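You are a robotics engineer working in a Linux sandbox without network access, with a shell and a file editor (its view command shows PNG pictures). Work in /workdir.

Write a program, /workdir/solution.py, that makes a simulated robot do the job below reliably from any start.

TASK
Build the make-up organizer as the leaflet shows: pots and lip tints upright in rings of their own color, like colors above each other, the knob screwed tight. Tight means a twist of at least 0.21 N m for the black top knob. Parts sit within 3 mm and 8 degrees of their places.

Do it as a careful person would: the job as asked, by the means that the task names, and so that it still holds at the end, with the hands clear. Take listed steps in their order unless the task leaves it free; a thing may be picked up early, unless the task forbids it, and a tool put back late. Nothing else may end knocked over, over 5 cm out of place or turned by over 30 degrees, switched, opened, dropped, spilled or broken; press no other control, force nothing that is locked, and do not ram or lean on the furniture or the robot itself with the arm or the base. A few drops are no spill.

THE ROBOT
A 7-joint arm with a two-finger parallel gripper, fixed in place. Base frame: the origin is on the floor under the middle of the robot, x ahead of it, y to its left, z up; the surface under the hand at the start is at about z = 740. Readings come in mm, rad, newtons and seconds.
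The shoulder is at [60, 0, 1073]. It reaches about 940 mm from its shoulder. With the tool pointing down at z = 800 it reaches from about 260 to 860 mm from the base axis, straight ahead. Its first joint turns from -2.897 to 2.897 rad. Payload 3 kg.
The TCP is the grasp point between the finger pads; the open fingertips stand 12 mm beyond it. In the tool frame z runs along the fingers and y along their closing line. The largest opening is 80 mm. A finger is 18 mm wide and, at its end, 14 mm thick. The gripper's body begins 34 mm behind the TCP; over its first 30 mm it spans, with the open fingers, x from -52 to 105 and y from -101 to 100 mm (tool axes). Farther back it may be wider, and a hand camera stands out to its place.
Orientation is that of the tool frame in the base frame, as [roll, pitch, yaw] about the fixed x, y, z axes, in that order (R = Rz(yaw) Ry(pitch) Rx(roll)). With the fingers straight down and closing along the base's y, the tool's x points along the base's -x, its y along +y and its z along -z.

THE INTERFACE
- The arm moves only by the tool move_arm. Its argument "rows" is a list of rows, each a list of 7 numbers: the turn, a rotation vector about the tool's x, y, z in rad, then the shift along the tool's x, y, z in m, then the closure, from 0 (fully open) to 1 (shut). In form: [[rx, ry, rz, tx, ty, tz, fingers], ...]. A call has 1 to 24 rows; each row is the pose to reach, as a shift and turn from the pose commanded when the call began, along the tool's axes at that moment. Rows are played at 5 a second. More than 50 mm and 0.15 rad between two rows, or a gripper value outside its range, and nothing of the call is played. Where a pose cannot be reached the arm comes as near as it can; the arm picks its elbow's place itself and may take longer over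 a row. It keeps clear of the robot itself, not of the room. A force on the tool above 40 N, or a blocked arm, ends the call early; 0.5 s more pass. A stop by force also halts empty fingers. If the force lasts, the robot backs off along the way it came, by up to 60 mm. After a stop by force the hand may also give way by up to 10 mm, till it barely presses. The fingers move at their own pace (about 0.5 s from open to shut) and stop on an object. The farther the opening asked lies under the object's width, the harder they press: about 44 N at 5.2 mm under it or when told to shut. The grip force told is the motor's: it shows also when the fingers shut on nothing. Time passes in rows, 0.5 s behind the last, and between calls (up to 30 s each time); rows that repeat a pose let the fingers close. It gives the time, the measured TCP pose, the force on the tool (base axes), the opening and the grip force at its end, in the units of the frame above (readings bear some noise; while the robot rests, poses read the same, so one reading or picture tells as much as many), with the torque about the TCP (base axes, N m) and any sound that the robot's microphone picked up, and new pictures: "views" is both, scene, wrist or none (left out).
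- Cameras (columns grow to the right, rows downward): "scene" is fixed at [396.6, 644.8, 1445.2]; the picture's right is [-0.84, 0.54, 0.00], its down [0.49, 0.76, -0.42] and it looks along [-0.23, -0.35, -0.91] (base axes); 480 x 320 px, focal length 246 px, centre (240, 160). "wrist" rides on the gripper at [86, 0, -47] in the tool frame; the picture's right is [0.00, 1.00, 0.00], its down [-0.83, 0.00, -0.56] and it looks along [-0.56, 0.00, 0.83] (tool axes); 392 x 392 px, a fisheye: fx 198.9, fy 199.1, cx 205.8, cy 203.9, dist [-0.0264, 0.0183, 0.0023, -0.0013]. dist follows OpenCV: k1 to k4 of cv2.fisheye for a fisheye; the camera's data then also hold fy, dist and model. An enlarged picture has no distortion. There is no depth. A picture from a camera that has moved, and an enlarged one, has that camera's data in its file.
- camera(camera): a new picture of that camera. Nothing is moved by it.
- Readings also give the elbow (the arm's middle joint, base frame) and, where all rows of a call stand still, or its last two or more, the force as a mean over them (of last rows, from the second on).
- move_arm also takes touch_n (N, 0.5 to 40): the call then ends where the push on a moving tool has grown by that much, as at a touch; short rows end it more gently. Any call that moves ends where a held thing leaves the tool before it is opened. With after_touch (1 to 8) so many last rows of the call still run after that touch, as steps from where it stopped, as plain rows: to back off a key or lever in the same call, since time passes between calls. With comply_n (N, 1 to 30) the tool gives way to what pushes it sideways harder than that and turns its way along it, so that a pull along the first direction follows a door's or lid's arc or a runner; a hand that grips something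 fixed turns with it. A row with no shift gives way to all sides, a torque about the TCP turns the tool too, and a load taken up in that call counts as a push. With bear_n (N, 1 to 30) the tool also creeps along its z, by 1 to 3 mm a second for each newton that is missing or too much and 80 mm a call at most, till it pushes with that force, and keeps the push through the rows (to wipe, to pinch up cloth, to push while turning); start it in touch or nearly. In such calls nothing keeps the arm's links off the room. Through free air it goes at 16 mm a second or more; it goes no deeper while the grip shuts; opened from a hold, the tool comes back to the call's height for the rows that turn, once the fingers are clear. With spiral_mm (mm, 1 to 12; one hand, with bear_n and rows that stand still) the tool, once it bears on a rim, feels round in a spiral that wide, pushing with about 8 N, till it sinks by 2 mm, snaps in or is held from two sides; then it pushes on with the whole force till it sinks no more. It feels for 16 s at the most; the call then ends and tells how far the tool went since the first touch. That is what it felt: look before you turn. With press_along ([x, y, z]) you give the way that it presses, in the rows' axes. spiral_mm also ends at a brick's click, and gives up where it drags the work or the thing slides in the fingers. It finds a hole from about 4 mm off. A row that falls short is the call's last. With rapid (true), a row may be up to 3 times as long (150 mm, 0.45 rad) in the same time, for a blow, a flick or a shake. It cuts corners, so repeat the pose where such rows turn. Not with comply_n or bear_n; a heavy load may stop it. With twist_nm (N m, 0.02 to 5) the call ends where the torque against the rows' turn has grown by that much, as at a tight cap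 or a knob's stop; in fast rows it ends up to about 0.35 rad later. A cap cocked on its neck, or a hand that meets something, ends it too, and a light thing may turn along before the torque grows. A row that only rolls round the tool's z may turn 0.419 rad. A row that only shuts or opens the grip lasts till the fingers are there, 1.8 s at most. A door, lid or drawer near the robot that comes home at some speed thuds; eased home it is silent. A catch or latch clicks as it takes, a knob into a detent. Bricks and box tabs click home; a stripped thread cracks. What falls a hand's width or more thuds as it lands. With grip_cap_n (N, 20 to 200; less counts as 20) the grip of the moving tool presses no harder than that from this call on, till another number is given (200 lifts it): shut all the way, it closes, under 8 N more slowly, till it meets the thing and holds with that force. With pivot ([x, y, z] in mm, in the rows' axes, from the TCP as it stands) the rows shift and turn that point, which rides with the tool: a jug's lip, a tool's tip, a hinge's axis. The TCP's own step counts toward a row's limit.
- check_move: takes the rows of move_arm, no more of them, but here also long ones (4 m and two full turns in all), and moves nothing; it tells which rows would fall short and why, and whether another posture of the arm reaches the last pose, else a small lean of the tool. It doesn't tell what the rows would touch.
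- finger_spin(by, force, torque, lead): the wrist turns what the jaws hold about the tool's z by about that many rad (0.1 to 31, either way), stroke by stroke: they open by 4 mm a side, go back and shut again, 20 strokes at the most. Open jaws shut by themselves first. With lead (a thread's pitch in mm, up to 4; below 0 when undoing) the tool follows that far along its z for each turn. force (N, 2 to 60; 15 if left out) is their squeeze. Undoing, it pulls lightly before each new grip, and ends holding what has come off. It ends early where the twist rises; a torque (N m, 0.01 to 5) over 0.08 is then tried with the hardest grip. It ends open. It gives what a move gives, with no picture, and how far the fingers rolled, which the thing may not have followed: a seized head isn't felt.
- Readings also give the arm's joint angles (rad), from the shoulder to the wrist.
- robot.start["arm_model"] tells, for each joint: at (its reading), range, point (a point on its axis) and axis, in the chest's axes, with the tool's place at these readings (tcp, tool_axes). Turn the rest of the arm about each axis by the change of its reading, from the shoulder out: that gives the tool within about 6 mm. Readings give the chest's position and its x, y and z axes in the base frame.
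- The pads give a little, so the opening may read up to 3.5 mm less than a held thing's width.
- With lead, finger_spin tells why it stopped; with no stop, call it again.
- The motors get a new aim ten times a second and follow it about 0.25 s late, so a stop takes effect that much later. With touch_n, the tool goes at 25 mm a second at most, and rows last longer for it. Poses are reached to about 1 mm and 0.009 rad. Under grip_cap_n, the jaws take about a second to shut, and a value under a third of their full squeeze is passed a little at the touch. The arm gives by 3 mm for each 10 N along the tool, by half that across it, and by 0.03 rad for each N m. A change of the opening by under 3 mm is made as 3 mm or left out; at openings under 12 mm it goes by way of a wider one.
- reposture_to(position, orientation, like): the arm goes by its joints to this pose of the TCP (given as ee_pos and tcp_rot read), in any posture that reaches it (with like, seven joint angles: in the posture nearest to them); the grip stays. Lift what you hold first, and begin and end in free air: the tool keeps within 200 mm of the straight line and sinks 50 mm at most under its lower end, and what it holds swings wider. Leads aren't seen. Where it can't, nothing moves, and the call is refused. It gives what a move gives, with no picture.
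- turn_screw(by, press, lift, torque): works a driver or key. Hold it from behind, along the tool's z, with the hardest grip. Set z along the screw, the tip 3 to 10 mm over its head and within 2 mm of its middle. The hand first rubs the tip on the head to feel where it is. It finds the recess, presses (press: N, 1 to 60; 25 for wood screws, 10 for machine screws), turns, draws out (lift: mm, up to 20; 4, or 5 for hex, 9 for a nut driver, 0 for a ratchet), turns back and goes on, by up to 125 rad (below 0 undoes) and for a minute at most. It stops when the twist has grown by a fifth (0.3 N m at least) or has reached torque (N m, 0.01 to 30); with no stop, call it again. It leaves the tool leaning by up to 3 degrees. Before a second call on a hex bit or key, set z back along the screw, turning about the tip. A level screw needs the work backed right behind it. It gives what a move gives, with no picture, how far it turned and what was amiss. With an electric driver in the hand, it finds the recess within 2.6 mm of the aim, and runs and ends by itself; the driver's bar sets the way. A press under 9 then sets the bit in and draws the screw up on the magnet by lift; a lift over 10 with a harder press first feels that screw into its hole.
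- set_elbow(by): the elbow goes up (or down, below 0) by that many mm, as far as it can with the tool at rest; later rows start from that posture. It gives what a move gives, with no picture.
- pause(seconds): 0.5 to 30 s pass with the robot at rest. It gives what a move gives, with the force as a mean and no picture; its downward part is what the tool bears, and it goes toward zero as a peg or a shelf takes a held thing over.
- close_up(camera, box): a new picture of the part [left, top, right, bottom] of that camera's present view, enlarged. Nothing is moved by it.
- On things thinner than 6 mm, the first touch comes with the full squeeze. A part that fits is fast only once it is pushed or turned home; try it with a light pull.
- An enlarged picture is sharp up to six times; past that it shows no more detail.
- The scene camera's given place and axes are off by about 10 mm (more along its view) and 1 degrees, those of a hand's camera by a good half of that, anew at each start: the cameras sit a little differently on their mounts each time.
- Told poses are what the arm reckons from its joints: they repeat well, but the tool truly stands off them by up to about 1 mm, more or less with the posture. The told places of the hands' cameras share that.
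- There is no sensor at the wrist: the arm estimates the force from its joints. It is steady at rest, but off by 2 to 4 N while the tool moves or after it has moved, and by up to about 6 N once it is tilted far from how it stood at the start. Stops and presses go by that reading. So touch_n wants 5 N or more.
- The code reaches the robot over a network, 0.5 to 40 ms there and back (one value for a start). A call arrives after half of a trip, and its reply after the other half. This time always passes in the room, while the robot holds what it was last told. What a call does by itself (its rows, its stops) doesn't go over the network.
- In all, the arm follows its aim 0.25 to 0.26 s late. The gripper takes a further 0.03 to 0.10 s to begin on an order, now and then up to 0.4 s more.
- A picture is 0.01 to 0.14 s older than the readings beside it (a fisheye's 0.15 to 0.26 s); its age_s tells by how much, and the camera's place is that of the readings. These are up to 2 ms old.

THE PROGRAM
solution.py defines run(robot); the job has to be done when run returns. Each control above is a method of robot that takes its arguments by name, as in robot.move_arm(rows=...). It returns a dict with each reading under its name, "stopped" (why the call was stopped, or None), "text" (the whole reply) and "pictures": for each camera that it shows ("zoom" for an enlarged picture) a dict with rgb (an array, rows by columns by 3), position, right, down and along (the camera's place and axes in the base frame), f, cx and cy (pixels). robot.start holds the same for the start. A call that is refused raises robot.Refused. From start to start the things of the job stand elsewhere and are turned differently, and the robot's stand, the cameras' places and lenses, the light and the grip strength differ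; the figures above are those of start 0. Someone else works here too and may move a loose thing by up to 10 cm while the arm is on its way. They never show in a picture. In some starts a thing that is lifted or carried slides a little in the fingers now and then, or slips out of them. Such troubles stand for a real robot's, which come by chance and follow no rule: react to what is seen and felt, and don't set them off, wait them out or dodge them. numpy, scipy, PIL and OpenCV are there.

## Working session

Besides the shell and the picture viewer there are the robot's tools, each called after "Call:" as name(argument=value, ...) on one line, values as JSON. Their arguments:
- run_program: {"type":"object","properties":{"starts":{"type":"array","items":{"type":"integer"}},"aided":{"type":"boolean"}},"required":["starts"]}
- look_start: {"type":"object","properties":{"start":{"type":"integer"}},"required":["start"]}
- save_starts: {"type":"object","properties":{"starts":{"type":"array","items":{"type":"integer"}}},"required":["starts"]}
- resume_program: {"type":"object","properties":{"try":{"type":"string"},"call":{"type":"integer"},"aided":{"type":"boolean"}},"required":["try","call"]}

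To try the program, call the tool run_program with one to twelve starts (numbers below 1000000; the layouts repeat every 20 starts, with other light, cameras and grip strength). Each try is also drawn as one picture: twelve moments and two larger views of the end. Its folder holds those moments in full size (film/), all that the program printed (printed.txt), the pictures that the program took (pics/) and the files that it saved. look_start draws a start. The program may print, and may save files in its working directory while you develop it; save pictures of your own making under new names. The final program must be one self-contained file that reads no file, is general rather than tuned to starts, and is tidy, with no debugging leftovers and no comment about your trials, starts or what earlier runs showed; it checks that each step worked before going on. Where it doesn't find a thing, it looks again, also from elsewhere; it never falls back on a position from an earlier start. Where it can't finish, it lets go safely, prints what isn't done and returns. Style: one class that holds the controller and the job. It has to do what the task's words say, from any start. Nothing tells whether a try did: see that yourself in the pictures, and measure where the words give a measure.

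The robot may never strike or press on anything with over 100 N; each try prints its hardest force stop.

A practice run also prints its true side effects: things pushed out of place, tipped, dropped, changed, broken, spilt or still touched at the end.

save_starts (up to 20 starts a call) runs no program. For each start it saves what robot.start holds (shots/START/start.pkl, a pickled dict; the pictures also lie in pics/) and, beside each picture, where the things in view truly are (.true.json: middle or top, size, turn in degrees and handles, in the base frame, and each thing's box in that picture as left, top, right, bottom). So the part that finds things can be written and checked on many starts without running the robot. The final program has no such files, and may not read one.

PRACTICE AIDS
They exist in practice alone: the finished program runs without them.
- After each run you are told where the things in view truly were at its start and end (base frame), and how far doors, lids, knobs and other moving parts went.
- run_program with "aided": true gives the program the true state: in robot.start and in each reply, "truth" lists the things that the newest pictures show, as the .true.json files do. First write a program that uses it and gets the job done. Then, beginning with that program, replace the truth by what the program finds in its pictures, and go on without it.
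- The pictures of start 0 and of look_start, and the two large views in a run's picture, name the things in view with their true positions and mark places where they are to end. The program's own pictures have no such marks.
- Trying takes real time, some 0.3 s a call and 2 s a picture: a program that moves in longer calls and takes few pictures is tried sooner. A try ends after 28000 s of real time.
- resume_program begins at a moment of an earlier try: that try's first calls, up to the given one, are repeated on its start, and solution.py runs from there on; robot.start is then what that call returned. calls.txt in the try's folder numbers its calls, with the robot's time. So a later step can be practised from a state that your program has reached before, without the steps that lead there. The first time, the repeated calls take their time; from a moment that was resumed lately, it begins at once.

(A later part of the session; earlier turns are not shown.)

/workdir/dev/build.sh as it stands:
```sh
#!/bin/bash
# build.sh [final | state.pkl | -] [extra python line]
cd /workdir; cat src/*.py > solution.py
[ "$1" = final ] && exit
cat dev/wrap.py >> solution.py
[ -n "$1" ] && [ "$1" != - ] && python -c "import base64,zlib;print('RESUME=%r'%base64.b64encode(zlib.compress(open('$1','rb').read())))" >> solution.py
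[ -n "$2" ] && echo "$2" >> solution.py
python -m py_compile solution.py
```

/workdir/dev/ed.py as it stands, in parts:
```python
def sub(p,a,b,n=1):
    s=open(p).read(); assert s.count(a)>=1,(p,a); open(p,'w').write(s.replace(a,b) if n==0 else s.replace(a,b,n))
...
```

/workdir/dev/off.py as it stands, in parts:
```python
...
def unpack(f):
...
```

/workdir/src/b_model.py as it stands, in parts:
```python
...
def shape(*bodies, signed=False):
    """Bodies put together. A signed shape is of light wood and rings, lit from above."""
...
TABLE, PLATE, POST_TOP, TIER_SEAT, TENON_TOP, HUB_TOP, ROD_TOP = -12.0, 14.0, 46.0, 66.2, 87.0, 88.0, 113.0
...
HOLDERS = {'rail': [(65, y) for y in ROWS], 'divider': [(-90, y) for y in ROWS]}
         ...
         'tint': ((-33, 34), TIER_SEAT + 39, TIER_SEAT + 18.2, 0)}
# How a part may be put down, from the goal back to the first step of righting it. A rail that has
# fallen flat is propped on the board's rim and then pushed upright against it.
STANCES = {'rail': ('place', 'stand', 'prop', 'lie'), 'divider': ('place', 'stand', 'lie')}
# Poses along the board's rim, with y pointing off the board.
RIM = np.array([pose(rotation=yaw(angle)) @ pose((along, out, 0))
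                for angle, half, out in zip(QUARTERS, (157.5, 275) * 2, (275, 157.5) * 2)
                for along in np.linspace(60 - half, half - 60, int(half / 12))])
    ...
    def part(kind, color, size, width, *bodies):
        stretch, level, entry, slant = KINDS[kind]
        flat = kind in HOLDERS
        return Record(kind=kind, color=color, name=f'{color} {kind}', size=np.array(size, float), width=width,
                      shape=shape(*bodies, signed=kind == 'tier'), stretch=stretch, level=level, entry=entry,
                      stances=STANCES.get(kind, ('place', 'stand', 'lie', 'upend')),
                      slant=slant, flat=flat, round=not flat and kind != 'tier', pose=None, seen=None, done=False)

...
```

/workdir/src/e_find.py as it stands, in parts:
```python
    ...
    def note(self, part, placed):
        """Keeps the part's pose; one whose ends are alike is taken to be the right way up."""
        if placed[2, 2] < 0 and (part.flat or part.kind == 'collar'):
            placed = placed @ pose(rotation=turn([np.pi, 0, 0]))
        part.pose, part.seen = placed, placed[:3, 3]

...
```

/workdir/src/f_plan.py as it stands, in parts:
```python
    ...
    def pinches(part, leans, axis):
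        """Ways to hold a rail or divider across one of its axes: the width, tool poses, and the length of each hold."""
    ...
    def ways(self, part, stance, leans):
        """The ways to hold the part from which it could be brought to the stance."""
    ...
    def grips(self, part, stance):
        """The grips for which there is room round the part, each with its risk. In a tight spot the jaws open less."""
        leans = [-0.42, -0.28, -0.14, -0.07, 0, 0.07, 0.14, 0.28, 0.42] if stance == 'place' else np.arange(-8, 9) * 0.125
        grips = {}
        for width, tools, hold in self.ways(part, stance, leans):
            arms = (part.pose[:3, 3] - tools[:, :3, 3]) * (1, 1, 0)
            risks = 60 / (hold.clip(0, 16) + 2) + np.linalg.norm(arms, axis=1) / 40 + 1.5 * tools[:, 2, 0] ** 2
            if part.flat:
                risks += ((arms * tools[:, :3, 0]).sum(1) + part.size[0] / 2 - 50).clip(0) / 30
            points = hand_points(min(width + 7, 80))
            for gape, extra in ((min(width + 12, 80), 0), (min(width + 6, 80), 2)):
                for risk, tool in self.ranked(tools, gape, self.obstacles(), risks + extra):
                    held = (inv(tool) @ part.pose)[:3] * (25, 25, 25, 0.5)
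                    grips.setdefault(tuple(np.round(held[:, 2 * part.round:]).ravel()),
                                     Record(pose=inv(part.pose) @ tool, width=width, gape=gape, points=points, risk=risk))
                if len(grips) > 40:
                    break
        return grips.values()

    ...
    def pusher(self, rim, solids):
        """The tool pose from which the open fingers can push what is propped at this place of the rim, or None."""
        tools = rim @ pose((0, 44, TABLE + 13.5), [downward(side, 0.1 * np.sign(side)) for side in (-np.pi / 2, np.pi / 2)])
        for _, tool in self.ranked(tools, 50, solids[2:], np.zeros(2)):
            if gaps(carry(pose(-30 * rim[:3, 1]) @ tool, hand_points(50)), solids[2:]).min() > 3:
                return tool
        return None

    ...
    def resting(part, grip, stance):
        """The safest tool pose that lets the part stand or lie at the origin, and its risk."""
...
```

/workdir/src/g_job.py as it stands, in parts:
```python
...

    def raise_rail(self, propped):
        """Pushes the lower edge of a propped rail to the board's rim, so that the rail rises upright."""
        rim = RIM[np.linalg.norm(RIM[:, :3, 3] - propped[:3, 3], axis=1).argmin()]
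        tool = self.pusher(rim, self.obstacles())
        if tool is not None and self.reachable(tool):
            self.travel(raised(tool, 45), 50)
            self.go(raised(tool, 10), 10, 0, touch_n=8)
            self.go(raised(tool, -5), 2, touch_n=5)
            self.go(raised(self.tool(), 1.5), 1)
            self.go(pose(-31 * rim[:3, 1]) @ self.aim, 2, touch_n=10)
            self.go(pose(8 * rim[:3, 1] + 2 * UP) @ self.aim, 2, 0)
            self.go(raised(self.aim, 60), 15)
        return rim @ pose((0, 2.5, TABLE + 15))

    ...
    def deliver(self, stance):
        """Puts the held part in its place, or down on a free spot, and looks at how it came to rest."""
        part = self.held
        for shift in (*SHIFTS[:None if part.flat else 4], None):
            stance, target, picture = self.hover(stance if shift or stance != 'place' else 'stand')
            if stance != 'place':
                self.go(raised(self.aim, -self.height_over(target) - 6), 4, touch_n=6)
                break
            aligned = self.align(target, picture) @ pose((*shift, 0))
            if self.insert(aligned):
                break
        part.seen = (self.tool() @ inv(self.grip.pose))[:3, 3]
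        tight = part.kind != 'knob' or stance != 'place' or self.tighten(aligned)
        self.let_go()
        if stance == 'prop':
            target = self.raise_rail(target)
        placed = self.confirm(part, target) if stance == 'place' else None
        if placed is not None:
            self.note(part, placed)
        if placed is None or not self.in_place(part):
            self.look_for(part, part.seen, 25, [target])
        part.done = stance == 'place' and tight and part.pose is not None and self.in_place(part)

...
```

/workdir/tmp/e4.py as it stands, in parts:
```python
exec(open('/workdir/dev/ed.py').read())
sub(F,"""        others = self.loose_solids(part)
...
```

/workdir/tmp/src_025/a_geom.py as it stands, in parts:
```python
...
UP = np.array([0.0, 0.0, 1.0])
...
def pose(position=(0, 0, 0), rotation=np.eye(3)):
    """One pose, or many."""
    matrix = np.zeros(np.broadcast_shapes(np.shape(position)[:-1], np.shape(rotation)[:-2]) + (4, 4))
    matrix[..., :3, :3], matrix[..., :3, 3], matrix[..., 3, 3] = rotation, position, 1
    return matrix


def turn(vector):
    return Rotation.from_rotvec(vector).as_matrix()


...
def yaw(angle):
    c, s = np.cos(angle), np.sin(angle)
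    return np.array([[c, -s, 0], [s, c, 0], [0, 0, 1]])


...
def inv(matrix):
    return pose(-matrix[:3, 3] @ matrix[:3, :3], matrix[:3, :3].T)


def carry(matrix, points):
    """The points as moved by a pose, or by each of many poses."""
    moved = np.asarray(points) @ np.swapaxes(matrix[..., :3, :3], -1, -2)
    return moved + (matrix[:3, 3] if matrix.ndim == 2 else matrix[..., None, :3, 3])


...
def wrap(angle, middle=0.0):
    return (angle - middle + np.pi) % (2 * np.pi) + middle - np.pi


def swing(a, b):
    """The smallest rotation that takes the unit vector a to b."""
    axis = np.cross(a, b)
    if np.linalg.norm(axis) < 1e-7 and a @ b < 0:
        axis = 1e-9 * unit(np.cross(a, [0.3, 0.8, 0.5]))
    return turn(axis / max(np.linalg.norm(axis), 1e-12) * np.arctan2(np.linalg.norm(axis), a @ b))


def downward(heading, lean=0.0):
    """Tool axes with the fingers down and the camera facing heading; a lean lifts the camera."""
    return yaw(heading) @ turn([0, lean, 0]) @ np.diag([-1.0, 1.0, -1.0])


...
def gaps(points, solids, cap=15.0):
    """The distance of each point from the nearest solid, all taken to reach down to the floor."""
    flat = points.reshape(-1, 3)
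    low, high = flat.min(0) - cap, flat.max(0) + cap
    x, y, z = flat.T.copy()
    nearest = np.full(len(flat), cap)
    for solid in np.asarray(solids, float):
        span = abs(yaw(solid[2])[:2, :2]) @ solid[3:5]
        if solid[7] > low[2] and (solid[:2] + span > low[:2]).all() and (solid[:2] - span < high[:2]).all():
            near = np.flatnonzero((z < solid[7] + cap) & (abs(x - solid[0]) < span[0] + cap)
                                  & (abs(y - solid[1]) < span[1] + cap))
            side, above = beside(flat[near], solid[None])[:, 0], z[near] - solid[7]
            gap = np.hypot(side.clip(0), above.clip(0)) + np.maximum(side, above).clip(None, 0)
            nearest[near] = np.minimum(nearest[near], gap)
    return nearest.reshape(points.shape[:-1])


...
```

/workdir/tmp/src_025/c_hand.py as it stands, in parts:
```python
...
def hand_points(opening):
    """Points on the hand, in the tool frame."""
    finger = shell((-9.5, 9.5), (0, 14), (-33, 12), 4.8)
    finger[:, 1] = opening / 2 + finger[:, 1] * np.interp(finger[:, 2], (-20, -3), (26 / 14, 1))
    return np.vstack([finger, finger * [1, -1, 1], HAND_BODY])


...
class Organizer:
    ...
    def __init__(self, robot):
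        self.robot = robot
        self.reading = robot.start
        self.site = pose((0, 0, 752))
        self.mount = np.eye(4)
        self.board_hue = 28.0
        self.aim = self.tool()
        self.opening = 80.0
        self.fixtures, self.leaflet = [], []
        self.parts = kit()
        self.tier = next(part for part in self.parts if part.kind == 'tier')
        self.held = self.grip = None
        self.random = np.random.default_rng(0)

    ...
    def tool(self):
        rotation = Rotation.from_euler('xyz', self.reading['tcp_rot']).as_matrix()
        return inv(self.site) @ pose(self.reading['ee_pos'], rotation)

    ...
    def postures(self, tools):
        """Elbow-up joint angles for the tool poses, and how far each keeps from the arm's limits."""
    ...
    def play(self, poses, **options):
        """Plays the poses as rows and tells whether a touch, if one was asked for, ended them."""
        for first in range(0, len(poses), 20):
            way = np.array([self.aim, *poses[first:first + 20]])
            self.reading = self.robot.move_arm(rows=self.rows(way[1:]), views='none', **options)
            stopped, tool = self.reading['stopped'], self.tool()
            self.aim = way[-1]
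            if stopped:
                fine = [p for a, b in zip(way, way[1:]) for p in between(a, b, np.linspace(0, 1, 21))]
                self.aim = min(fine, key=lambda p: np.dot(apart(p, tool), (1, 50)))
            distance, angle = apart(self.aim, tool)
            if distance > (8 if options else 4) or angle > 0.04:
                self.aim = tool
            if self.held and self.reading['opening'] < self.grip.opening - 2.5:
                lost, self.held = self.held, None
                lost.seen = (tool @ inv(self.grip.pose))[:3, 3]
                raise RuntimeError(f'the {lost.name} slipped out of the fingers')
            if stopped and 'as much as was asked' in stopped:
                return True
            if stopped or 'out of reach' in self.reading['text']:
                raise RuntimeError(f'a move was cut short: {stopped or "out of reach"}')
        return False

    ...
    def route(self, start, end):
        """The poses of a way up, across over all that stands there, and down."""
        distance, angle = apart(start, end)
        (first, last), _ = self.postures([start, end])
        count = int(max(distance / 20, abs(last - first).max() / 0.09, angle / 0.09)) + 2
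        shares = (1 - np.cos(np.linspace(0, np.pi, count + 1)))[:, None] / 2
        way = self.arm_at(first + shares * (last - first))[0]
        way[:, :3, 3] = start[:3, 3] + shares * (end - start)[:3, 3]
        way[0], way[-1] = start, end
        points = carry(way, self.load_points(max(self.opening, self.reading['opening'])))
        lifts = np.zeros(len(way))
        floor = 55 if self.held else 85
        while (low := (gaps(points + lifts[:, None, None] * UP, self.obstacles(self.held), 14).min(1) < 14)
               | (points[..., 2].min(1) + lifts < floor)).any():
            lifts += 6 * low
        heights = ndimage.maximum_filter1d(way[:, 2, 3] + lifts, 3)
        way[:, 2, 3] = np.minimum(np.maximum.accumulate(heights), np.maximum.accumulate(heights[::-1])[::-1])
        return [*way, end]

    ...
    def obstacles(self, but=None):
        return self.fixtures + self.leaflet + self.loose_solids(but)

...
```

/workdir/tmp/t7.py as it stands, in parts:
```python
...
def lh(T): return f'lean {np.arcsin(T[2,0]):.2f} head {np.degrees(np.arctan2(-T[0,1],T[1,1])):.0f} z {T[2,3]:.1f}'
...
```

```bash
cd /workdir && cat tmp/t7.py dev/off.py dev/lg.sh dev/ed.py; nproc
```

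```text
exec(open('/workdir/dev/off.py').read())
def lh(T): return f'lean {np.arcsin(T[2,0]):.2f} head {np.degrees(np.arctan2(-T[0,1],T[1,1])):.0f} z {T[2,3]:.1f}'
X=turn([np.pi/2,0,0])
for k,st,T in[(0,'0192',pose((0,112,2.5),yaw(.1)@X)),(1,'0192',pose((-30,330,-9.5),yaw(1)@X)),(4,'0309',pose((-60,115,2.5),yaw(.3)@X)),(4,'0309',pose((45,45,21.5),yaw(.3)@X)),(0,'0192',pose((60,150,14.5),yaw(.1)@X)),(0,'0192',pose((45,10,24),yaw(1.5)@turn([0,.1,0])@X)),(0,'0192',pose((-20,105,12),turn([.8,0,0])))]:
    o,P,d=unpack(f'/workdir/runs/021_start0/{st}_state.pkl'); o.reachable=lambda *a:True; p=o.parts[k]; o.note(p,T); print('==',p.name,T[:3,3])
    for it in range(5):
        for rung,stance in enumerate(p.stances):
            if stance=='place' and p.pose[2,2]<.8: continue
            t=time.time(); g=o.plan(p,stance)
            if g: break
            print('  ',stance,'none',round(time.time()-t,1))
        if not g:
            t=time.time(); T,sh=o.plan_drag(p); print('   drag',sh,None if T is None else (lh(T),T[:3,3]),round(time.time()-t,1))
            if T is None: break
            o.note(p,pose(sh)@p.pose); continue
        r,T=o.berth(p,g,stance); N=T@inv(g.pose); print('  ',stance,f'{g.risk:.1f} {r:.1f} w{g.width:.0f}',g.pose[:3,3],lh(p.pose@g.pose),'->',lh(T),N[:3,3],N[2,:3],round(time.time()-t,1))
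        if stance=='lie': N=pose((*N[:2,3],2.5+TABLE*(abs(N[1,3])>275)),swing(N[:3,1],UP*np.sign(N[2,1]))@N[:3,:3])
        o.note(p,N)
        if stance=='place': break
import pickle,sys,glob,time
sys.path.insert(0,'/workdir')
exec(''.join(open(f).read() for f in sorted(glob.glob('/workdir/src/*.py'))))
np.set_printoptions(precision=2,suppress=True,linewidth=170)
def load(i,calibrated=True):
    S,st,B=pickle.load(open(f'/workdir/data/s{i}.pkl','rb')); o=Organizer(Record(start=st)); P={}
    for p in S:
        if p['box'] is None: continue
        q=o.develop(p); q.tool=p['T']; q.opening=80; q.rgb=p['rgb']; P[p['name']]=q
    o.set_site(B); o.fixtures=BOARD_SOLIDS+BASE_SOLIDS
    if calibrated:
        o.quality=o.calibrate([P[n] for n in('a_0','b_0','c_0','d_0')])
    return o,P,st,B
def draw(o,p,items,solids=(),sc=2,reach=1.5,rgb=None):
    im=cv2.resize((p.rgb if rgb is None else rgb)[:,:,::-1],None,fx=sc,fy=sc,interpolation=cv2.INTER_CUBIC); E=inv(o.eye(p))
    for form,T in items:
        e=o.measure(p,form,T,reach,solids)
        for X,col in((e.points,(0,255,0)),(e.points+e.across*e.miss[:,None],(255,255,0))):
            c=carry(E,X); u=(c[:,:2]/c[:,2:]*p.focal+p.centre)*sc
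            for a,b in u.astype(int): cv2.circle(im,(a,b),1 if col[0]==0 else 0,col,-1)
    return im
def mont(ims,cols,out='/workdir/tmp/a.png'):
    ims=list(ims)
    while len(ims)%cols: ims.append(ims[0]*0)
    cv2.imwrite(out,np.vstack([np.hstack(ims[k:k+cols]) for k in range(0,len(ims),cols)]))
def revive(p):
    rgb=p.rgb.astype(np.float32)/255
    p.lab=cv2.GaussianBlur(cv2.cvtColor(rgb,cv2.COLOR_RGB2Lab),(0,0),0.7); p.hsv=cv2.cvtColor(cv2.GaussianBlur(rgb,(0,0),0.9),cv2.COLOR_RGB2HSV); return p
def blank(site,mount):
    o=Organizer(Record(start=pickle.load(open('/workdir/data/s0.pkl','rb'))[1])); o.set_site(site); o.mount=mount; o.fixtures=BOARD_SOLIDS+BASE_SOLIDS; return o
def part_of(o,name): return [p for p in o.parts if p.name==name][0]
def unpack(f):
    d=pickle.load(open(f,'rb')); st=d['state'] if 'state' in d else d; o=Organizer(Record(start=st['start']))
    for k in('site','mount','aim','opening','fixtures','reading','grip'): setattr(o,k,st[k])
    o.leaflet=st.get('leaflet') or o.fixtures[-22:]; o.fixtures=BOARD_SOLIDS+BASE_SOLIDS
    o.board_hue=st.get('board_hue',27.5)
    for p,q in zip(o.parts,st['parts']): vars(p).update(q)
    o.held=o.parts[st['held'][0]] if st['held'] else None
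    for p in d.get('pictures',[]): p.rgb=cv2.imdecode(p.jpg,1); revive(p)
    return o,d.get('pictures'),d
def outline(o,p,items,sc=1.3,text=''):
    im=cv2.resize(p.rgb[:,:,::-1],None,fx=sc,fy=sc,interpolation=cv2.INTER_CUBIC); E=inv(o.eye(p)); p=o.views([p],[])[0]
    for form,T,col,solids in items:
        if T is None: continue
        e=o.measure(p,form,T,8,solids); c=carry(E,e.points); u=(c[:,:2]/c[:,2:]*p.focal+p.centre)*sc
        for a,b in u.astype(int): cv2.circle(im,(a,b),1,col,-1)
    cv2.putText(im,text,(3,14),0,.5,(0,255,255)); return im
#!/bin/bash
# lg.sh NNN : the unusual lines of the logs
for d in /workdir/runs/$1*; do echo "== $d"; python - $d/log.txt <<'P'
import sys,re
n=0
for l in open(sys.argv[1]):
    l=re.sub(r' +',' ',l.strip()).replace('walnut ','').replace('white ','').replace('-0. ','0 ').replace('-0.]','0]')
    if re.search(r'confirm .* ok sup (0\.[6-9]|0\.5[5-9])|hover place|settle|== deliv.*True|PLAN .* place risk|calibrate 0.[6-9]|leaflet',l): continue
    if re.search(r' align sup 0\.[5-9]',l) or re.search(r'gauge sup 0\.[5-9]',l): continue
    if re.search(r' locate .* 0\.[5-9]\d* .*ax\[ ?0\.?\d* +0\.?\d* +1\. *\]',l.replace('-0','0')): continue
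    m=re.search(r'height \[ ?(\S+) (\S+) (\S+?) ?\]',l)
    if m and abs(float(m[3]))<1.5: continue
    print(l[:230])
P
done
def sub(p,a,b,n=1):
    s=open(p).read(); assert s.count(a)>=1,(p,a); open(p,'w').write(s.replace(a,b) if n==0 else s.replace(a,b,n))
def span(p,a,b,new):
    s=open(p).read(); i=s.index(a); j=s.index(b,i); open(p,'w').write(s[:i]+new+s[j:])
A,B,C,D,E,F,G=['/workdir/src/'+n+'.py' for n in('a_geom','b_model','c_hand','d_vision','e_find','f_plan','g_job')]; W='/workdir/dev/wrap.py'
2
```

```bash
cd /workdir && python - <<'E'
exec(open('/workdir/dev/ed.py').read())
sub('/workdir/tmp/t7.py',"        o.note(p,N)\n","""        if stance=='prop':
            rim=RIM[np.linalg.norm(RIM[:,:3,3]-N[:3,3],axis=1).argmin()]; tool=o.pusher(rim,o.obstacles(p)); print('    pusher',None if tool is None else (lh(tool),tool[:3,3])); N=rim@pose((0,2.5,TABLE+15))
        o.note(p,N)
""")
E
time python tmp/t7.py
```

```text
== walnut rail [  0.  112.    2.5]
   stand none 0.0
   prop none 3.1
   lie none 3.2
   drag [59.7   5.99  0.  ] ('lean 0.00 head 120 z 17.0', array([  0., 112.,  17.])) 1.3
   stand none 0.0
   prop 24.5 9.5 w30 [41.25 13.25  0.  ] lean -0.12 head -174 z 15.8 -> lean -0.12 head 180 z 15.8 [-81.25 279.5    2.5 ] [ 0.  1. -0.] 3.9
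    pusher ('lean 0.10 head 90 z 1.5', array([-81.25, 319.  ,   1.5 ]))
   place 7.8 2.2 w5 [41.25  0.   14.  ] lean -0.07 head 180 z 17.0 -> lean -0.07 head -0 z 43.0 [ 0.   81.15 29.  ] [-0.  0.  1.] 0.5
== walnut rail [-30.  330.   -9.5]
   stand none 0.0
   prop 20.4 9.5 w30 [41.25 11.75 -0.  ] lean -0.00 head 57 z 2.2 -> lean 0.00 head -0 z 14.2 [-65.  279.5   2.5] [-0.  1.  0.] 7.1
    pusher ('lean 0.10 head 90 z 1.5', array([-65. , 319. ,   1.5]))
   place 7.9 2.2 w5 [41.25  0.   12.  ] lean 0.00 head 180 z 15.0 -> lean 0.00 head -0 z 41.0 [ 0.   81.15 29.  ] [0. 0. 1.] 0.6
== white divider [-60.  115.    2.5]
   stand none 1.9
   lie none 4.6
   drag [13.59 14.67  0.  ] ('lean 0.00 head 120 z 17.0', array([-60., 115.,  17.])) 0.4
   stand none 2.3
   lie 28.9 5.9 w69 [ 0. 14. 14.] lean 0.00 head 107 z 16.5 -> lean -0.00 head 90 z 4.5 [-44.  405.   -9.5] [0. 1. 0.] 3.9
   stand none 0.6
   lie 17.2 8.5 w46 [-3.75 11.75  0.  ] lean 0.00 head -180 z 2.2 -> lean 0.00 head 90 z 2.2 [-44.  405.   -9.5] [0. 1. 0.] 3.0
   stand none 0.5
   lie 17.2 8.5 w46 [-3.75 11.75  0.  ] lean 0.00 head 90 z 2.2 -> lean 0.00 head 90 z 2.2 [-44.  405.   -9.5] [0. 1. 0.] 2.9
   stand none 0.5
   lie 17.2 8.5 w46 [-3.75 11.75  0.  ] lean 0.00 head 90 z 2.2 -> lean 0.00 head 90 z 2.2 [-44.  405.   -9.5] [0. 1. 0.] 2.8
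== white divider [45.  45.  21.5]
   stand none 2.1
   lie none 3.3
   drag [ 4.43 19.5   0.  ] ('lean 0.00 head 90 z 36.0', array([45., 45., 36.])) 0.2
   stand none 2.2
   lie 15.5 9.4 w46 [-3.75 11.75 -0.  ] lean -0.00 head 17 z 33.2 -> lean 0.00 head 90 z 2.2 [ 42.  405.   -9.5] [0. 1. 0.] 3.3
   stand none 0.5
   lie 17.2 8.5 w46 [ -3.75 -11.75   0.  ] lean 0.00 head 90 z 2.2 -> lean 0.00 head 90 z 2.2 [ 42.  405.   -9.5] [ 0. -1.  0.] 2.4
   stand none 0.7
   lie 17.2 8.5 w46 [-3.75 11.75  0.  ] lean -0.00 head 90 z 2.2 -> lean 0.00 head 90 z 2.2 [ 42.  405.   -9.5] [0. 1. 0.] 3.1
   stand none 0.8
   lie 17.2 8.5 w46 [ -3.75 -11.75   0.  ] lean 0.00 head 90 z 2.2 -> lean 0.00 head 90 z 2.2 [ 42.  405.   -9.5] [ 0. -1.  0.] 2.8
== walnut rail [ 60.  150.   14.5]
   stand none 0.0
   prop 22.9 9.8 w30 [-71.25  11.75  -0.  ] lean -0.00 head 6 z 26.2 -> lean 0.00 head -0 z 14.2 [-97.5 279.5   2.5] [0. 1. 0.] 5.2
    pusher ('lean 0.10 head 90 z 1.5', array([-97.5, 319. ,   1.5]))
   place 7.8 2.2 w5 [-41.25   0.    14.  ] lean -0.07 head -0 z 17.0 -> lean -0.07 head -0 z 43.0 [ 0.   81.15 29.  ] [0. 0. 1.] 0.5
== walnut rail [45. 10. 24.]
   stand none 0.0
   prop 19.5 10.3 w30 [33.75 12.5  -0.  ] lean -0.00 head -94 z 33.1 -> lean 0.10 head -0 z 15.0 [  0.  279.5   2.5] [ 0.  1. -0.] 7.7
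    pusher ('lean 0.10 head 90 z 1.5', array([  0. , 319. ,   1.5]))
   place 8.4 2.2 w5 [-41.25   0.    16.  ] lean 0.00 head -0 z 19.0 -> lean 0.00 head -0 z 45.0 [ 0.   81.15 29.  ] [0. 0. 1.] 0.8
== walnut rail [-20. 105.  12.]
   stand none 1.2
   prop none 0.0
   lie none 2.8
   drag [-19.32   5.18   0.  ] ('lean 0.00 head 60 z 36.2', array([-20. , 105. ,  36.2])) 0.6
   stand none 1.5
   prop none 0.0
   lie none 2.7
   drag [-19.32   5.18   0.  ] ('lean 0.00 head 150 z 36.2', array([-39.32, 110.18,  36.2 ])) 0.6
   stand none 2.1
   prop none 0.0
   lie none 3.1
   drag [20.  0.  0.] ('lean 0.00 head 120 z 36.2', array([-58.64, 115.35,  36.2 ])) 0.1
   stand none 1.2
   prop none 0.0
   lie none 2.4
   drag [-20.   0.   0.] ('lean 0.00 head 120 z 36.2', array([-38.64, 115.35,  36.2 ])) 0.5
   stand none 1.4
   prop none 0.0
   lie none 2.3
   drag [20.  0.  0.] ('lean 0.00 head 120 z 36.2', array([-58.64, 115.35,  36.2 ])) 0.1
real	1m45.413s
user	1m33.928s
sys	0m4.736s
```

```bash
cd /workdir && cat > tmp/t9.py <<'E'
exec(open('/workdir/dev/off.py').read())
def lh(T): return f'lean {np.arcsin(T[2,0]):.2f} head {np.degrees(np.arctan2(-T[0,1],T[1,1])):.0f} z {T[2,3]:.1f}'
X=turn([np.pi/2,0,0])
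o,P,d=unpack(f'/workdir/runs/021_start0/0309_state.pkl'); o.reachable=lambda *a:True; p=o.parts[4]
for at in [(-44,405,-9.5),(-30,330,-9.5),(-40,-400,-9.5),(0,-170,2.5),(-80,-170,2.5),(80,-170,2.5)]:
  out=[]
  for a in np.arange(6)*np.pi/6:
    o.note(p,pose(at,yaw(a)@X)); g=list(o.grips(p,'stand')); r=[o.resting(p,x,'stand')[0] for x in g]
    out.append((len(g),int(np.isfinite(r).sum()), round(min([x.risk+q for x,q in zip(g,r)]+[np.inf]),1)))
  print(at,out)
o,P,d=unpack(f'/workdir/runs/021_start0/0192_state.pkl'); o.reachable=lambda *a:True; p=o.parts[0]
o.note(p,pose((-39,110,12),turn([.8,0,0])))
for st in('stand','lie'):
  g=list(o.grips(p,st)); print(st,len(g),[(round(x.risk,1),round(x.width,1),round(o.resting(p,x,st)[0],1)) for x in g[:6]])
  print([(w,len(t)) for w,t,h in o.ways(p,st,[0])])
E
python tmp/t9.py
```

```text
(-44, 405, -9.5) [(64, 0, np.float64(inf)), (117, 0, np.float64(inf)), (124, 0, np.float64(inf)), (124, 0, np.float64(inf)), (124, 0, np.float64(inf)), (111, 0, np.float64(inf))]
(-30, 330, -9.5) [(69, 0, np.float64(inf)), (60, 0, np.float64(inf)), (0, 0, inf), (61, 0, np.float64(inf)), (62, 0, np.float64(inf)), (42, 0, np.float64(inf))]
(-40, -400, -9.5) [(124, 0, np.float64(inf)), (124, 0, np.float64(inf)), (124, 0, np.float64(inf)), (62, 0, np.float64(inf)), (82, 0, np.float64(inf)), (117, 0, np.float64(inf))]
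(0, -170, 2.5) [(0, 0, inf), (0, 0, inf), (0, 0, inf), (22, 0, np.float64(inf)), (16, 0, np.float64(inf)), (0, 0, inf)]
(-80, -170, 2.5) [(0, 0, inf), (22, 0, np.float64(inf)), (40, 0, np.float64(inf)), (2, 0, np.float64(inf)), (0, 0, inf), (0, 0, inf)]
(80, -170, 2.5) [(0, 0, inf), (0, 0, inf), (0, 0, inf), (0, 0, inf), (0, 0, inf), (0, 0, inf)]
stand 0 []
[(np.float64(19.94323947821731), 440)]
lie 0 []
[(np.float64(28.510552007279152), 716)]
```

```bash
cd /workdir && diff <(cat tmp/src_025/f_plan.py) src/f_plan.py | head -120; grep -h "divider" runs/023_start28/log.txt | grep -E "PLAN|deliv" | head -40
```

```text
64c64
<             return [self.pinches(part, leans, axis) for axis in {'place': [1], 'stand': [0, 1], 'upend': [2], 'lie': [0, 2]}[stance]
---
>             return [self.pinches(part, leans, axis) for axis in {'place': [1], 'stand': [0, 1], 'prop': [2], 'lie': [0, 2]}[stance]
96c96
<         ways = [way for stance in ('stand', 'lie') for way in self.ways(part, stance, [0])]
---
>         ways = [way for stance in part.stances[1:] for way in self.ways(part, stance, [0])]
117c117
<         middle = np.zeros(2)
---
>         middle, count = np.zeros(2), (72 if self.held else 24) if part.round else 1
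122c122
<         return pose((*middle, part.level), [yaw(angle) for angle in np.arange(24 if part.round else 1) * np.pi / 12])
---
>         return pose((*middle, part.level), [yaw(angle) for angle in np.arange(count) * 2 * np.pi / count])
124,125c124,125
<     def slots(self, part, on_end):
<         """The poses in which a rail or divider would stand in free clips: upright in its holder, or on end."""
---
>     def slots(self, part):
>         """The poses in which a rail or divider would stand in a free slot of its holder."""
127,130c127,135
<         if on_end:
<             slots = [pose((*at, part.size[0] / 2), turn([0, np.pi / 2, 0])) @ flip for at in CLIPS for flip in FLIPS]
<         slots = np.reshape(slots, (-1, 4, 4))
<         return slots[gaps(carry(slots, part.shape.skin[:60]), self.loose_solids(part)).min(1) > 8] if part.flat else slots
---
>         return [slot for slot in slots if gaps(carry(slot, part.shape.skin), self.loose_solids(part)).min() > 8]
> 
>     def pusher(self, rim, solids):
>         """The tool pose from which the open fingers can push what is propped at this place of the rim, or None."""
>         tools = rim @ pose((0, 44, TABLE + 13.5), [downward(side, 0.1 * np.sign(side)) for side in (-np.pi / 2, np.pi / 2)])
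>         for _, tool in self.ranked(tools, 50, solids[2:], np.zeros(2)):
>             if gaps(carry(pose(-30 * rim[:3, 1]) @ tool, hand_points(50)), solids[2:]).min() > 3:
>                 return tool
>         return None
141c146
<         x, y, z = grip.pose[{'lie': 1, 'upend': 0}.get(stance, 2) if part.flat else 2, :3]
---
>         x, y, z = grip.pose[1 if part.flat and stance != 'stand' else 2, :3]
161,162c166,167
<         if stance == 'place' or part.flat and stance == 'upend':
<             places = self.places(part) if stance == 'place' else self.slots(part, True)
---
>         if stance == 'place':
>             places = self.places(part)
168c173
<             risks = np.where(leans < 1.6, (4 if stance == 'place' else 1.5 - tools[:, 2, 0]) * leans + 2 * np.array(hidden), np.inf)
---
>             risks = np.where(leans < 1.6, 4 * leans + 2 * np.array(hidden), np.inf)
170a176,181
>         elif stance == 'prop':
>             risk, tool = self.resting(part, grip, stance)
>             free = gaps(carry(RIM, lattice(np.arange(-85, 86, 5), (-10, 5, 20, 35), [0])), solids[2:], 30).min(1)
>             good = [k for k in np.flatnonzero(free > 4) if self.pusher(RIM[k], solids) is not None]
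>             tools = (RIM[good, None] @ pose((0, OVERHANG, 0), [yaw(0), yaw(np.pi)]) @ tool).reshape(-1, 4, 4)
>             risks = risk + np.repeat(10 / free[good] + np.linalg.norm(RIM[good, :3, 3] - part.seen, axis=1) / 400, 2)
189,190c200
<         fixed = stance == 'place' or part.flat and stance == 'upend'
<         least = [(grip.risk + 1.9 + (0 if fixed else self.resting(part, grip, stance)[0]), grip)
---
>         least = [(grip.risk + 1.9 + (0 if stance == 'place' else self.resting(part, grip, stance)[0]), grip)
193c203
<         for bound, grip in sorted(least, key=lambda entry: entry[0])[:500 if fixed else 25]:
---
>         for bound, grip in sorted(least, key=lambda entry: entry[0])[:500 if stance == 'place' else 25]:
 238 t436 PLAN white divider place risk 6.2 w5.000000000000005 at [-17.4   0.   19.3] lean -0.07 head -0 3.8s
 256 t473 == delivered white divider place True 
 261 t479 PLAN white divider place risk 6.2 w5.0000000000000036 at [-17.4   0.   19.3] lean -0.07 head 180 4.2s
 297 t539 PLAN white divider place risk 6.2 w5.0000000000000036 at [-17.4   0.   19.3] lean -0.07 head 180 4.5s
 311 t568 == delivered white divider place True 
 315 t568 PLAN white divider place risk 6.2 w5.000000000000006 at [-17.4   0.   19.3] lean -0.07 head -0 4.1s
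 348 t626 PLAN white divider place risk 6.2 w5.000000000000002 at [-17.4   0.   19.3] lean -0.07 head -180 0.8s
 375 t676 PLAN white divider place none 0.1s
 375 t676 PLAN white divider stand none 1.1s
 376 t676 PLAN white divider stand risk 21.5 w69.00000000000001 at [11.6 -0.  20.7] lean -0.00 head 90 1.3s
 399 t718 == delivered white divider stand False [-86.5 404.8  11.3] ax[-0. -0.  1.] yaw-0.2
 402 t718 PLAN white divider place risk 6.2 w5.000000000000013 at [-17.4   0.   19.3] lean -0.07 head 180 5.1s
 420 t763 == delivered white divider place True 
 420 t763 PLAN white divider stand none 1.1s
 420 t763 PLAN white divider upend none 0.0s
 421 t763 PLAN white divider lie risk 13.7 w51.175934740420026 at [-25.9  -5.2   7.5] lean 0.24 head -172 3.2s
 452 t822 PLAN white divider stand risk 14.6 w69.17456268813248 at [-8.9  0.3 13.5] lean -0.48 head -85 2.6s
 478 t879 == delivered white divider stand False [-128.7  405.1   11.5] ax[-0. -0.  1.] yaw-151.7
 480 t879 PLAN white divider place risk 5.8 w5.000000000000018 at [ 3.7  0.  18. ] lean -0.00 head 28 7.1s
 495 t914 == delivered white divider place True 
```

```bash
cd /workdir && cat > tmp/t9.py <<'E'
exec(open('/workdir/dev/off.py').read())
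X=turn([np.pi/2,0,0])
o,P,d=unpack(f'/workdir/runs/021_start0/0309_state.pkl'); o.reachable=lambda *a:True; p=o.parts[4]
o.note(p,pose((-44,405,-9.5),yaw(np.pi/2)@X))
leans=np.arange(-8,9)*.125
w,tools,hold=o.pinches(p,leans,0)
pts=hand_points(80)
room=carry(tools,pts)[...,2].min(1)+12
L=np.arcsin(tools[:,2,0])
for l in leans:
    m=(abs(L-l)<.01)
    g=m&(room>1.2)
    rr=[]
    for T in tools[g]:
        G=inv(p.pose)@T; x,y,z=G[2,:3]; lean=wrap(2*np.arctan2(x,-z))/2
        tool=pose(rotation=downward(0,lean)); placed=tool@inv(G); tool[:3,3]-=(*placed[:2,3],carry(placed,p.shape.points)[:,2].min())
        rr.append((round(carry(tool,pts)[:,2].min(),1),round(lean,2),G[:3,3]))
    print(l,m.sum(),g.sum(),round(room[m].max(),1) if m.any() else None,hold[g].max() if g.any() else None,max(rr,key=lambda r:r[0]) if rr else None)
E
python tmp/t9.py
```

```text
-1.0 446 0 -42.6 None None
-0.875 466 0 -30.2 None None
-0.75 470 0 -18.3 None None
-0.625 478 0 -5.9 None None
-0.5 484 14 1.4 0.744453676945963 (np.float64(14.8), np.float64(1.07), array([  0.,  14., -20.]))
-0.375 488 16 1.9 0.7098686102059191 (np.float64(7.4), np.float64(1.2), array([  0.,  14., -20.]))
-0.25 488 30 2.5 1.1137086340639024 (np.float64(0.6), np.float64(1.32), array([  0.  ,  13.25, -20.  ]))
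-0.125 486 50 3.4 1.920026089100624 (np.float64(-1.6), np.float64(1.45), array([  0. ,  12.5, -24. ]))
0.0 480 96 4.5 3.5000000000000018 (np.float64(-61.1), np.float64(-1.57), array([  0.,  11., -27.]))
0.125 486 50 3.4 1.920026089100624 (np.float64(-55.1), np.float64(-1.45), array([  0. ,  12.5, -24. ]))
0.25 488 30 2.5 1.1137086340639024 (np.float64(-48.6), np.float64(-1.32), array([  0.  ,  13.25, -20.  ]))
0.375 488 16 1.9 0.7098686102059191 (np.float64(-36.6), np.float64(-1.2), array([  0.,  14., -20.]))
0.5 484 14 1.4 0.7444536769459629 (np.float64(-23.4), np.float64(-1.07), array([  0.,  14., -20.]))
0.625 478 16 1.2 0.7179159990538109 (np.float64(-8.1), np.float64(-0.95), array([  0.,  14., -22.]))
0.75 470 14 1.2 0.6243941191624806 (np.float64(3.4), np.float64(-0.82), array([  0.,  14., -22.]))
0.875 466 0 0.7 None None
1.0 446 0 -8.1 None None
```

```bash
cd /workdir && cat >> tmp/t9.py <<'E'
import collections
g=list(o.grips(p,'stand'))
print(collections.Counter(round(float(np.arcsin((p.pose@x.pose)[2,0])),2) for x in g))
m=(abs(L+.5)<.01)&(room>1.2)|(abs(L+.375)<.01)&(room>1.2)
print(gaps(carry(tools[m],pts),o.obstacles(),8).min(1))
print(gaps(carry(tools[m],pts),o.obstacles(p),8).min(1))
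print(o.postures(tools[m])[1])
print([ (x.pose[:3,3],o.resting(p,x,'stand')[0]) for x in g if abs(np.arcsin((p.pose@x.pose)[2,0])+.375)<.01])
E
python tmp/t9.py | tail -12
```

```text
0.25 488 30 2.5 1.1137086340639024 (np.float64(-48.6), np.float64(-1.32), array([  0.  ,  13.25, -20.  ]))
0.375 488 16 1.9 0.7098686102059191 (np.float64(-36.6), np.float64(-1.2), array([  0.,  14., -20.]))
0.5 484 14 1.4 0.7444536769459629 (np.float64(-23.4), np.float64(-1.07), array([  0.,  14., -20.]))
0.625 478 16 1.2 0.7179159990538109 (np.float64(-8.1), np.float64(-0.95), array([  0.,  14., -22.]))
0.75 470 14 1.2 0.6243941191624806 (np.float64(3.4), np.float64(-0.82), array([  0.,  14., -22.]))
0.875 466 0 0.7 None None
1.0 446 0 -8.1 None None
Counter({0.0: 44, -0.12: 26, 0.12: 26, 0.25: 14, -0.25: 14})
[1 1 1 1 1 1 1 1 1 1 1 1 1 1 1 1 1 1 1 1 1 1 1 1 1 1 1 1 1 1]
[1 1 1 1 1 1 1 1 1 1 1 1 1 1 1 1 1 1 1 1 1 1 1 1 1 1 1 1 1 1]
[0.49 0.79 0.64 0.73 0.47 0.78 0.65 0.74 0.47 0.77 0.66 0.74 0.67 0.75 0.76 0.58 0.86 0.43 0.64 0.6  0.86 0.39 0.62 0.6  0.86 0.37 0.61 0.61 0.86 0.86]
[]
```

```bash
cd /workdir && python - <<'E'
exec(open('/workdir/dev/ed.py').read())
sub(A,"nearest = np.full(len(flat), cap)","nearest = np.full(len(flat), float(cap))")
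sub(F,"""            for gape, extra in ((min(width + 12, 80), 0), (min(width + 6, 80), 2)):
                for risk""","""            for spare, extra in ((12, 0), (6, 2), (24, 4)):
                gape = min(width + spare, 80)
                for risk""")
sub(F,"""        ways = [way for stance in part.stances[1:] for way in self.ways(part, stance, [0])]
""","""        dragged = Record(**vars(part))
        if part.flat:
            face = part.pose[:3, 1]
            dragged.pose = pose(part.pose[:3, 3], swing(face, np.copysign(UP, face[2])) @ part.pose[:3, :3])
        ways = [way for stance in part.stances[1:] for way in self.ways(dragged, stance, [0])]
""")
sub(B,"""STANCES = {'rail': ('place', 'stand', 'prop', 'lie'), 'divider': ('place', 'stand', 'lie')}""","""STANCES = dict.fromkeys(HOLDERS, ('place', 'stand', 'prop', 'lie'))""")
sub(B,"A rail that has\n# fallen flat is","A rail or divider that\n# has fallen flat may be")
sub(C,"self.opening = 80.0\n","self.opening, self.headroom = 80.0, 0.0\n")
sub(C,"""            if stopped or 'out of reach' in self.reading['text']:
""","""            if stopped or 'out of reach' in self.reading['text']:
                self.headroom = min(self.headroom + 25 * bool(stopped), 75)
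""")
sub(C,"floor = 55 if self.held else 85","floor = (55 if self.held else 85) + self.headroom")
sub(G,"def raise_rail(self, propped):\n        \"\"\"Pushes the lower edge of a propped rail to the board's rim, so that the rail rises upright.\"\"\"","def push_upright(self, part, propped):\n        \"\"\"Pushes the lower edge of a propped part to the board's rim, so that the part rises upright.\"\"\"")
sub(G,"rim @ pose((0, 2.5, TABLE + 15))","rim @ pose((0, 2.5, TABLE + part.size[2] / 2))")
sub(G,"self.raise_rail(target)","self.push_upright(part, target)")
sub('/workdir/tmp/t7.py',"TABLE+15","TABLE+p.size[2]/2")
E
time python tmp/t7.py | cut -c1-170
```

```text
== walnut rail [  0.  112.    2.5]
   stand none 0.0
   prop none 6.8
   lie none 6.0
   drag [-15.48  12.66   0.  ] ('lean 0.00 head 150 z 17.0', array([  0., 112.,  17.])) 0.5
   stand none 0.0
   prop 21.4 10.4 w30 [56.25 12.5   0.  ] lean 0.12 head -174 z 15.0 -> lean 0.12 head -0 z 15.0 [ 16.25 279.5    2.5 ] [-0.  1.  0.] 6.0
    pusher ('lean 0.10 head 90 z 1.5', array([ 16.25, 319.  ,   1.5 ]))
   place 7.8 2.1 w5 [-41.25   0.    14.  ] lean 0.00 head -0 z 17.0 -> lean 0.00 head -0 z 43.0 [ 0.   81.15 29.  ] [0. 0. 1.] 0.7
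== walnut rail [-30.  330.   -9.5]
   stand none 0.0
   prop 17.9 9.7 w30 [-26.25  11.75   0.  ] lean -0.00 head 57 z 2.2 -> lean 0.00 head 180 z 14.2 [-48.75 279.5    2.5 ] [-0.  1.  0.] 6.7
    pusher ('lean 0.10 head 90 z 1.5', array([-48.75, 319.  ,   1.5 ]))
   place 9.8 7.0 w5 [18.75  0.   19.  ] lean -0.42 head 180 z 22.0 -> lean -0.42 head 180 z 48.0 [ 0.   81.15 29.  ] [0. 0. 1.] 2.0
== white divider [-60.  115.    2.5]
   stand none 2.9
   prop none 2.0
   lie 24.4 6.4 w69 [ 0.   13.25 14.  ] lean 0.00 head -73 z 15.8 -> lean 0.00 head 90 z 3.8 [-44.  405.   -9.5] [-0.  1.  0.] 6.4
   stand 27.6 5.8 w69 [  0.  14. -18.] lean -0.38 head 90 z 4.5 -> lean 1.20 head 150 z 29.0 [-44. 405.  11.] [-0.  0. -1.] 1.1
   place 6.0 2.2 w5 [18.75  0.   14.  ] lean -0.07 head 60 z 25.0 -> lean -0.07 head 90 z 51.0 [ -0.  -42.7  37. ] [ 0. -0.  1.] 2.6
== white divider [45.  45.  21.5]
   stand none 3.5
   prop none 2.5
   lie none 6.3
   drag [ 4.43 19.5   0.  ] ('lean 0.00 head 90 z 36.0', array([45., 45., 36.])) 0.2
   stand none 3.3
   prop 15.2 9.3 w46 [-3.75 11.75 -0.  ] lean -0.00 head 17 z 33.2 -> lean 0.00 head -0 z 14.2 [ 48.75 279.5    2.5 ] [0. 1. 0.] 3.4
    pusher ('lean 0.10 head 90 z 1.5', array([ 48.75, 319.  ,   1.5 ]))
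   place 6.0 2.2 w5 [18.75  0.   18.  ] lean -0.07 head 180 z 29.0 -> lean -0.07 head 90 z 55.0 [ -0.  -42.7  37. ] [-0.  0.  1.] 5.1
== walnut rail [ 60.  150.   14.5]
   stand none 0.0
   prop 20.9 12.4 w30 [-63.75  11.     0.  ] lean -0.00 head 6 z 25.5 -> lean 0.00 head -0 z 13.5 [-97.5 279.5   2.5] [0. 1. 0.] 10.5
    pusher ('lean 0.10 head 90 z 1.5', array([-97.5, 319. ,   1.5]))
   place 7.8 2.2 w5 [-41.25   0.    14.  ] lean -0.07 head -0 z 17.0 -> lean -0.07 head -0 z 43.0 [ 0.   81.15 29.  ] [0. 0. 1.] 0.7
== walnut rail [45. 10. 24.]
   stand none 0.0
   prop 16.3 12.3 w30 [-56.25  11.75  -0.  ] lean 0.00 head 86 z 41.3 -> lean -0.10 head -0 z 14.2 [-97.5 279.5   2.5] [0. 1. 0.] 11.1
    pusher ('lean 0.10 head 90 z 1.5', array([-97.5, 319. ,   1.5]))
   place 7.8 2.2 w5 [-41.25   0.    14.  ] lean -0.07 head -0 z 17.0 -> lean -0.07 head -0 z 43.0 [ 0.   81.15 29.  ] [0. 0. 1.] 0.6
== walnut rail [-20. 105.  12.]
   stand none 2.2
   prop none 0.0
   lie none 4.8
   drag [-34.64  20.     0.  ] ('lean 0.00 head 60 z 36.2', array([-20. , 105. ,  36.2])) 1.8
   stand none 2.4
   prop none 0.0
   lie none 3.6
   drag [20.  0.  0.] ('lean 0.00 head 120 z 36.2', array([-54.64, 125.  ,  36.2 ])) 0.1
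   stand none 1.6
   prop none 0.0
   lie none 3.5
   drag [-20.   0.   0.] ('lean 0.00 head 120 z 36.2', array([-34.64, 125.  ,  36.2 ])) 0.2
   stand none 1.7
   prop none 0.0
   lie none 3.3
   drag [20.  0.  0.] ('lean 0.00 head 120 z 36.2', array([-54.64, 125.  ,  36.2 ])) 0.1
   stand none 1.7
   prop none 0.0
   lie none 4.0
   drag [-20.   0.   0.] ('lean 0.00 head 120 z 36.2', array([-34.64, 125.  ,  36.2 ])) 0.3
real	2m5.208s
user	1m52.433s
sys	0m4.201s
```

```bash
cd /workdir && dev/build.sh - "TROUBLES=8; WALL=9000; LIMIT=1700"
```

```text
(no output)
```

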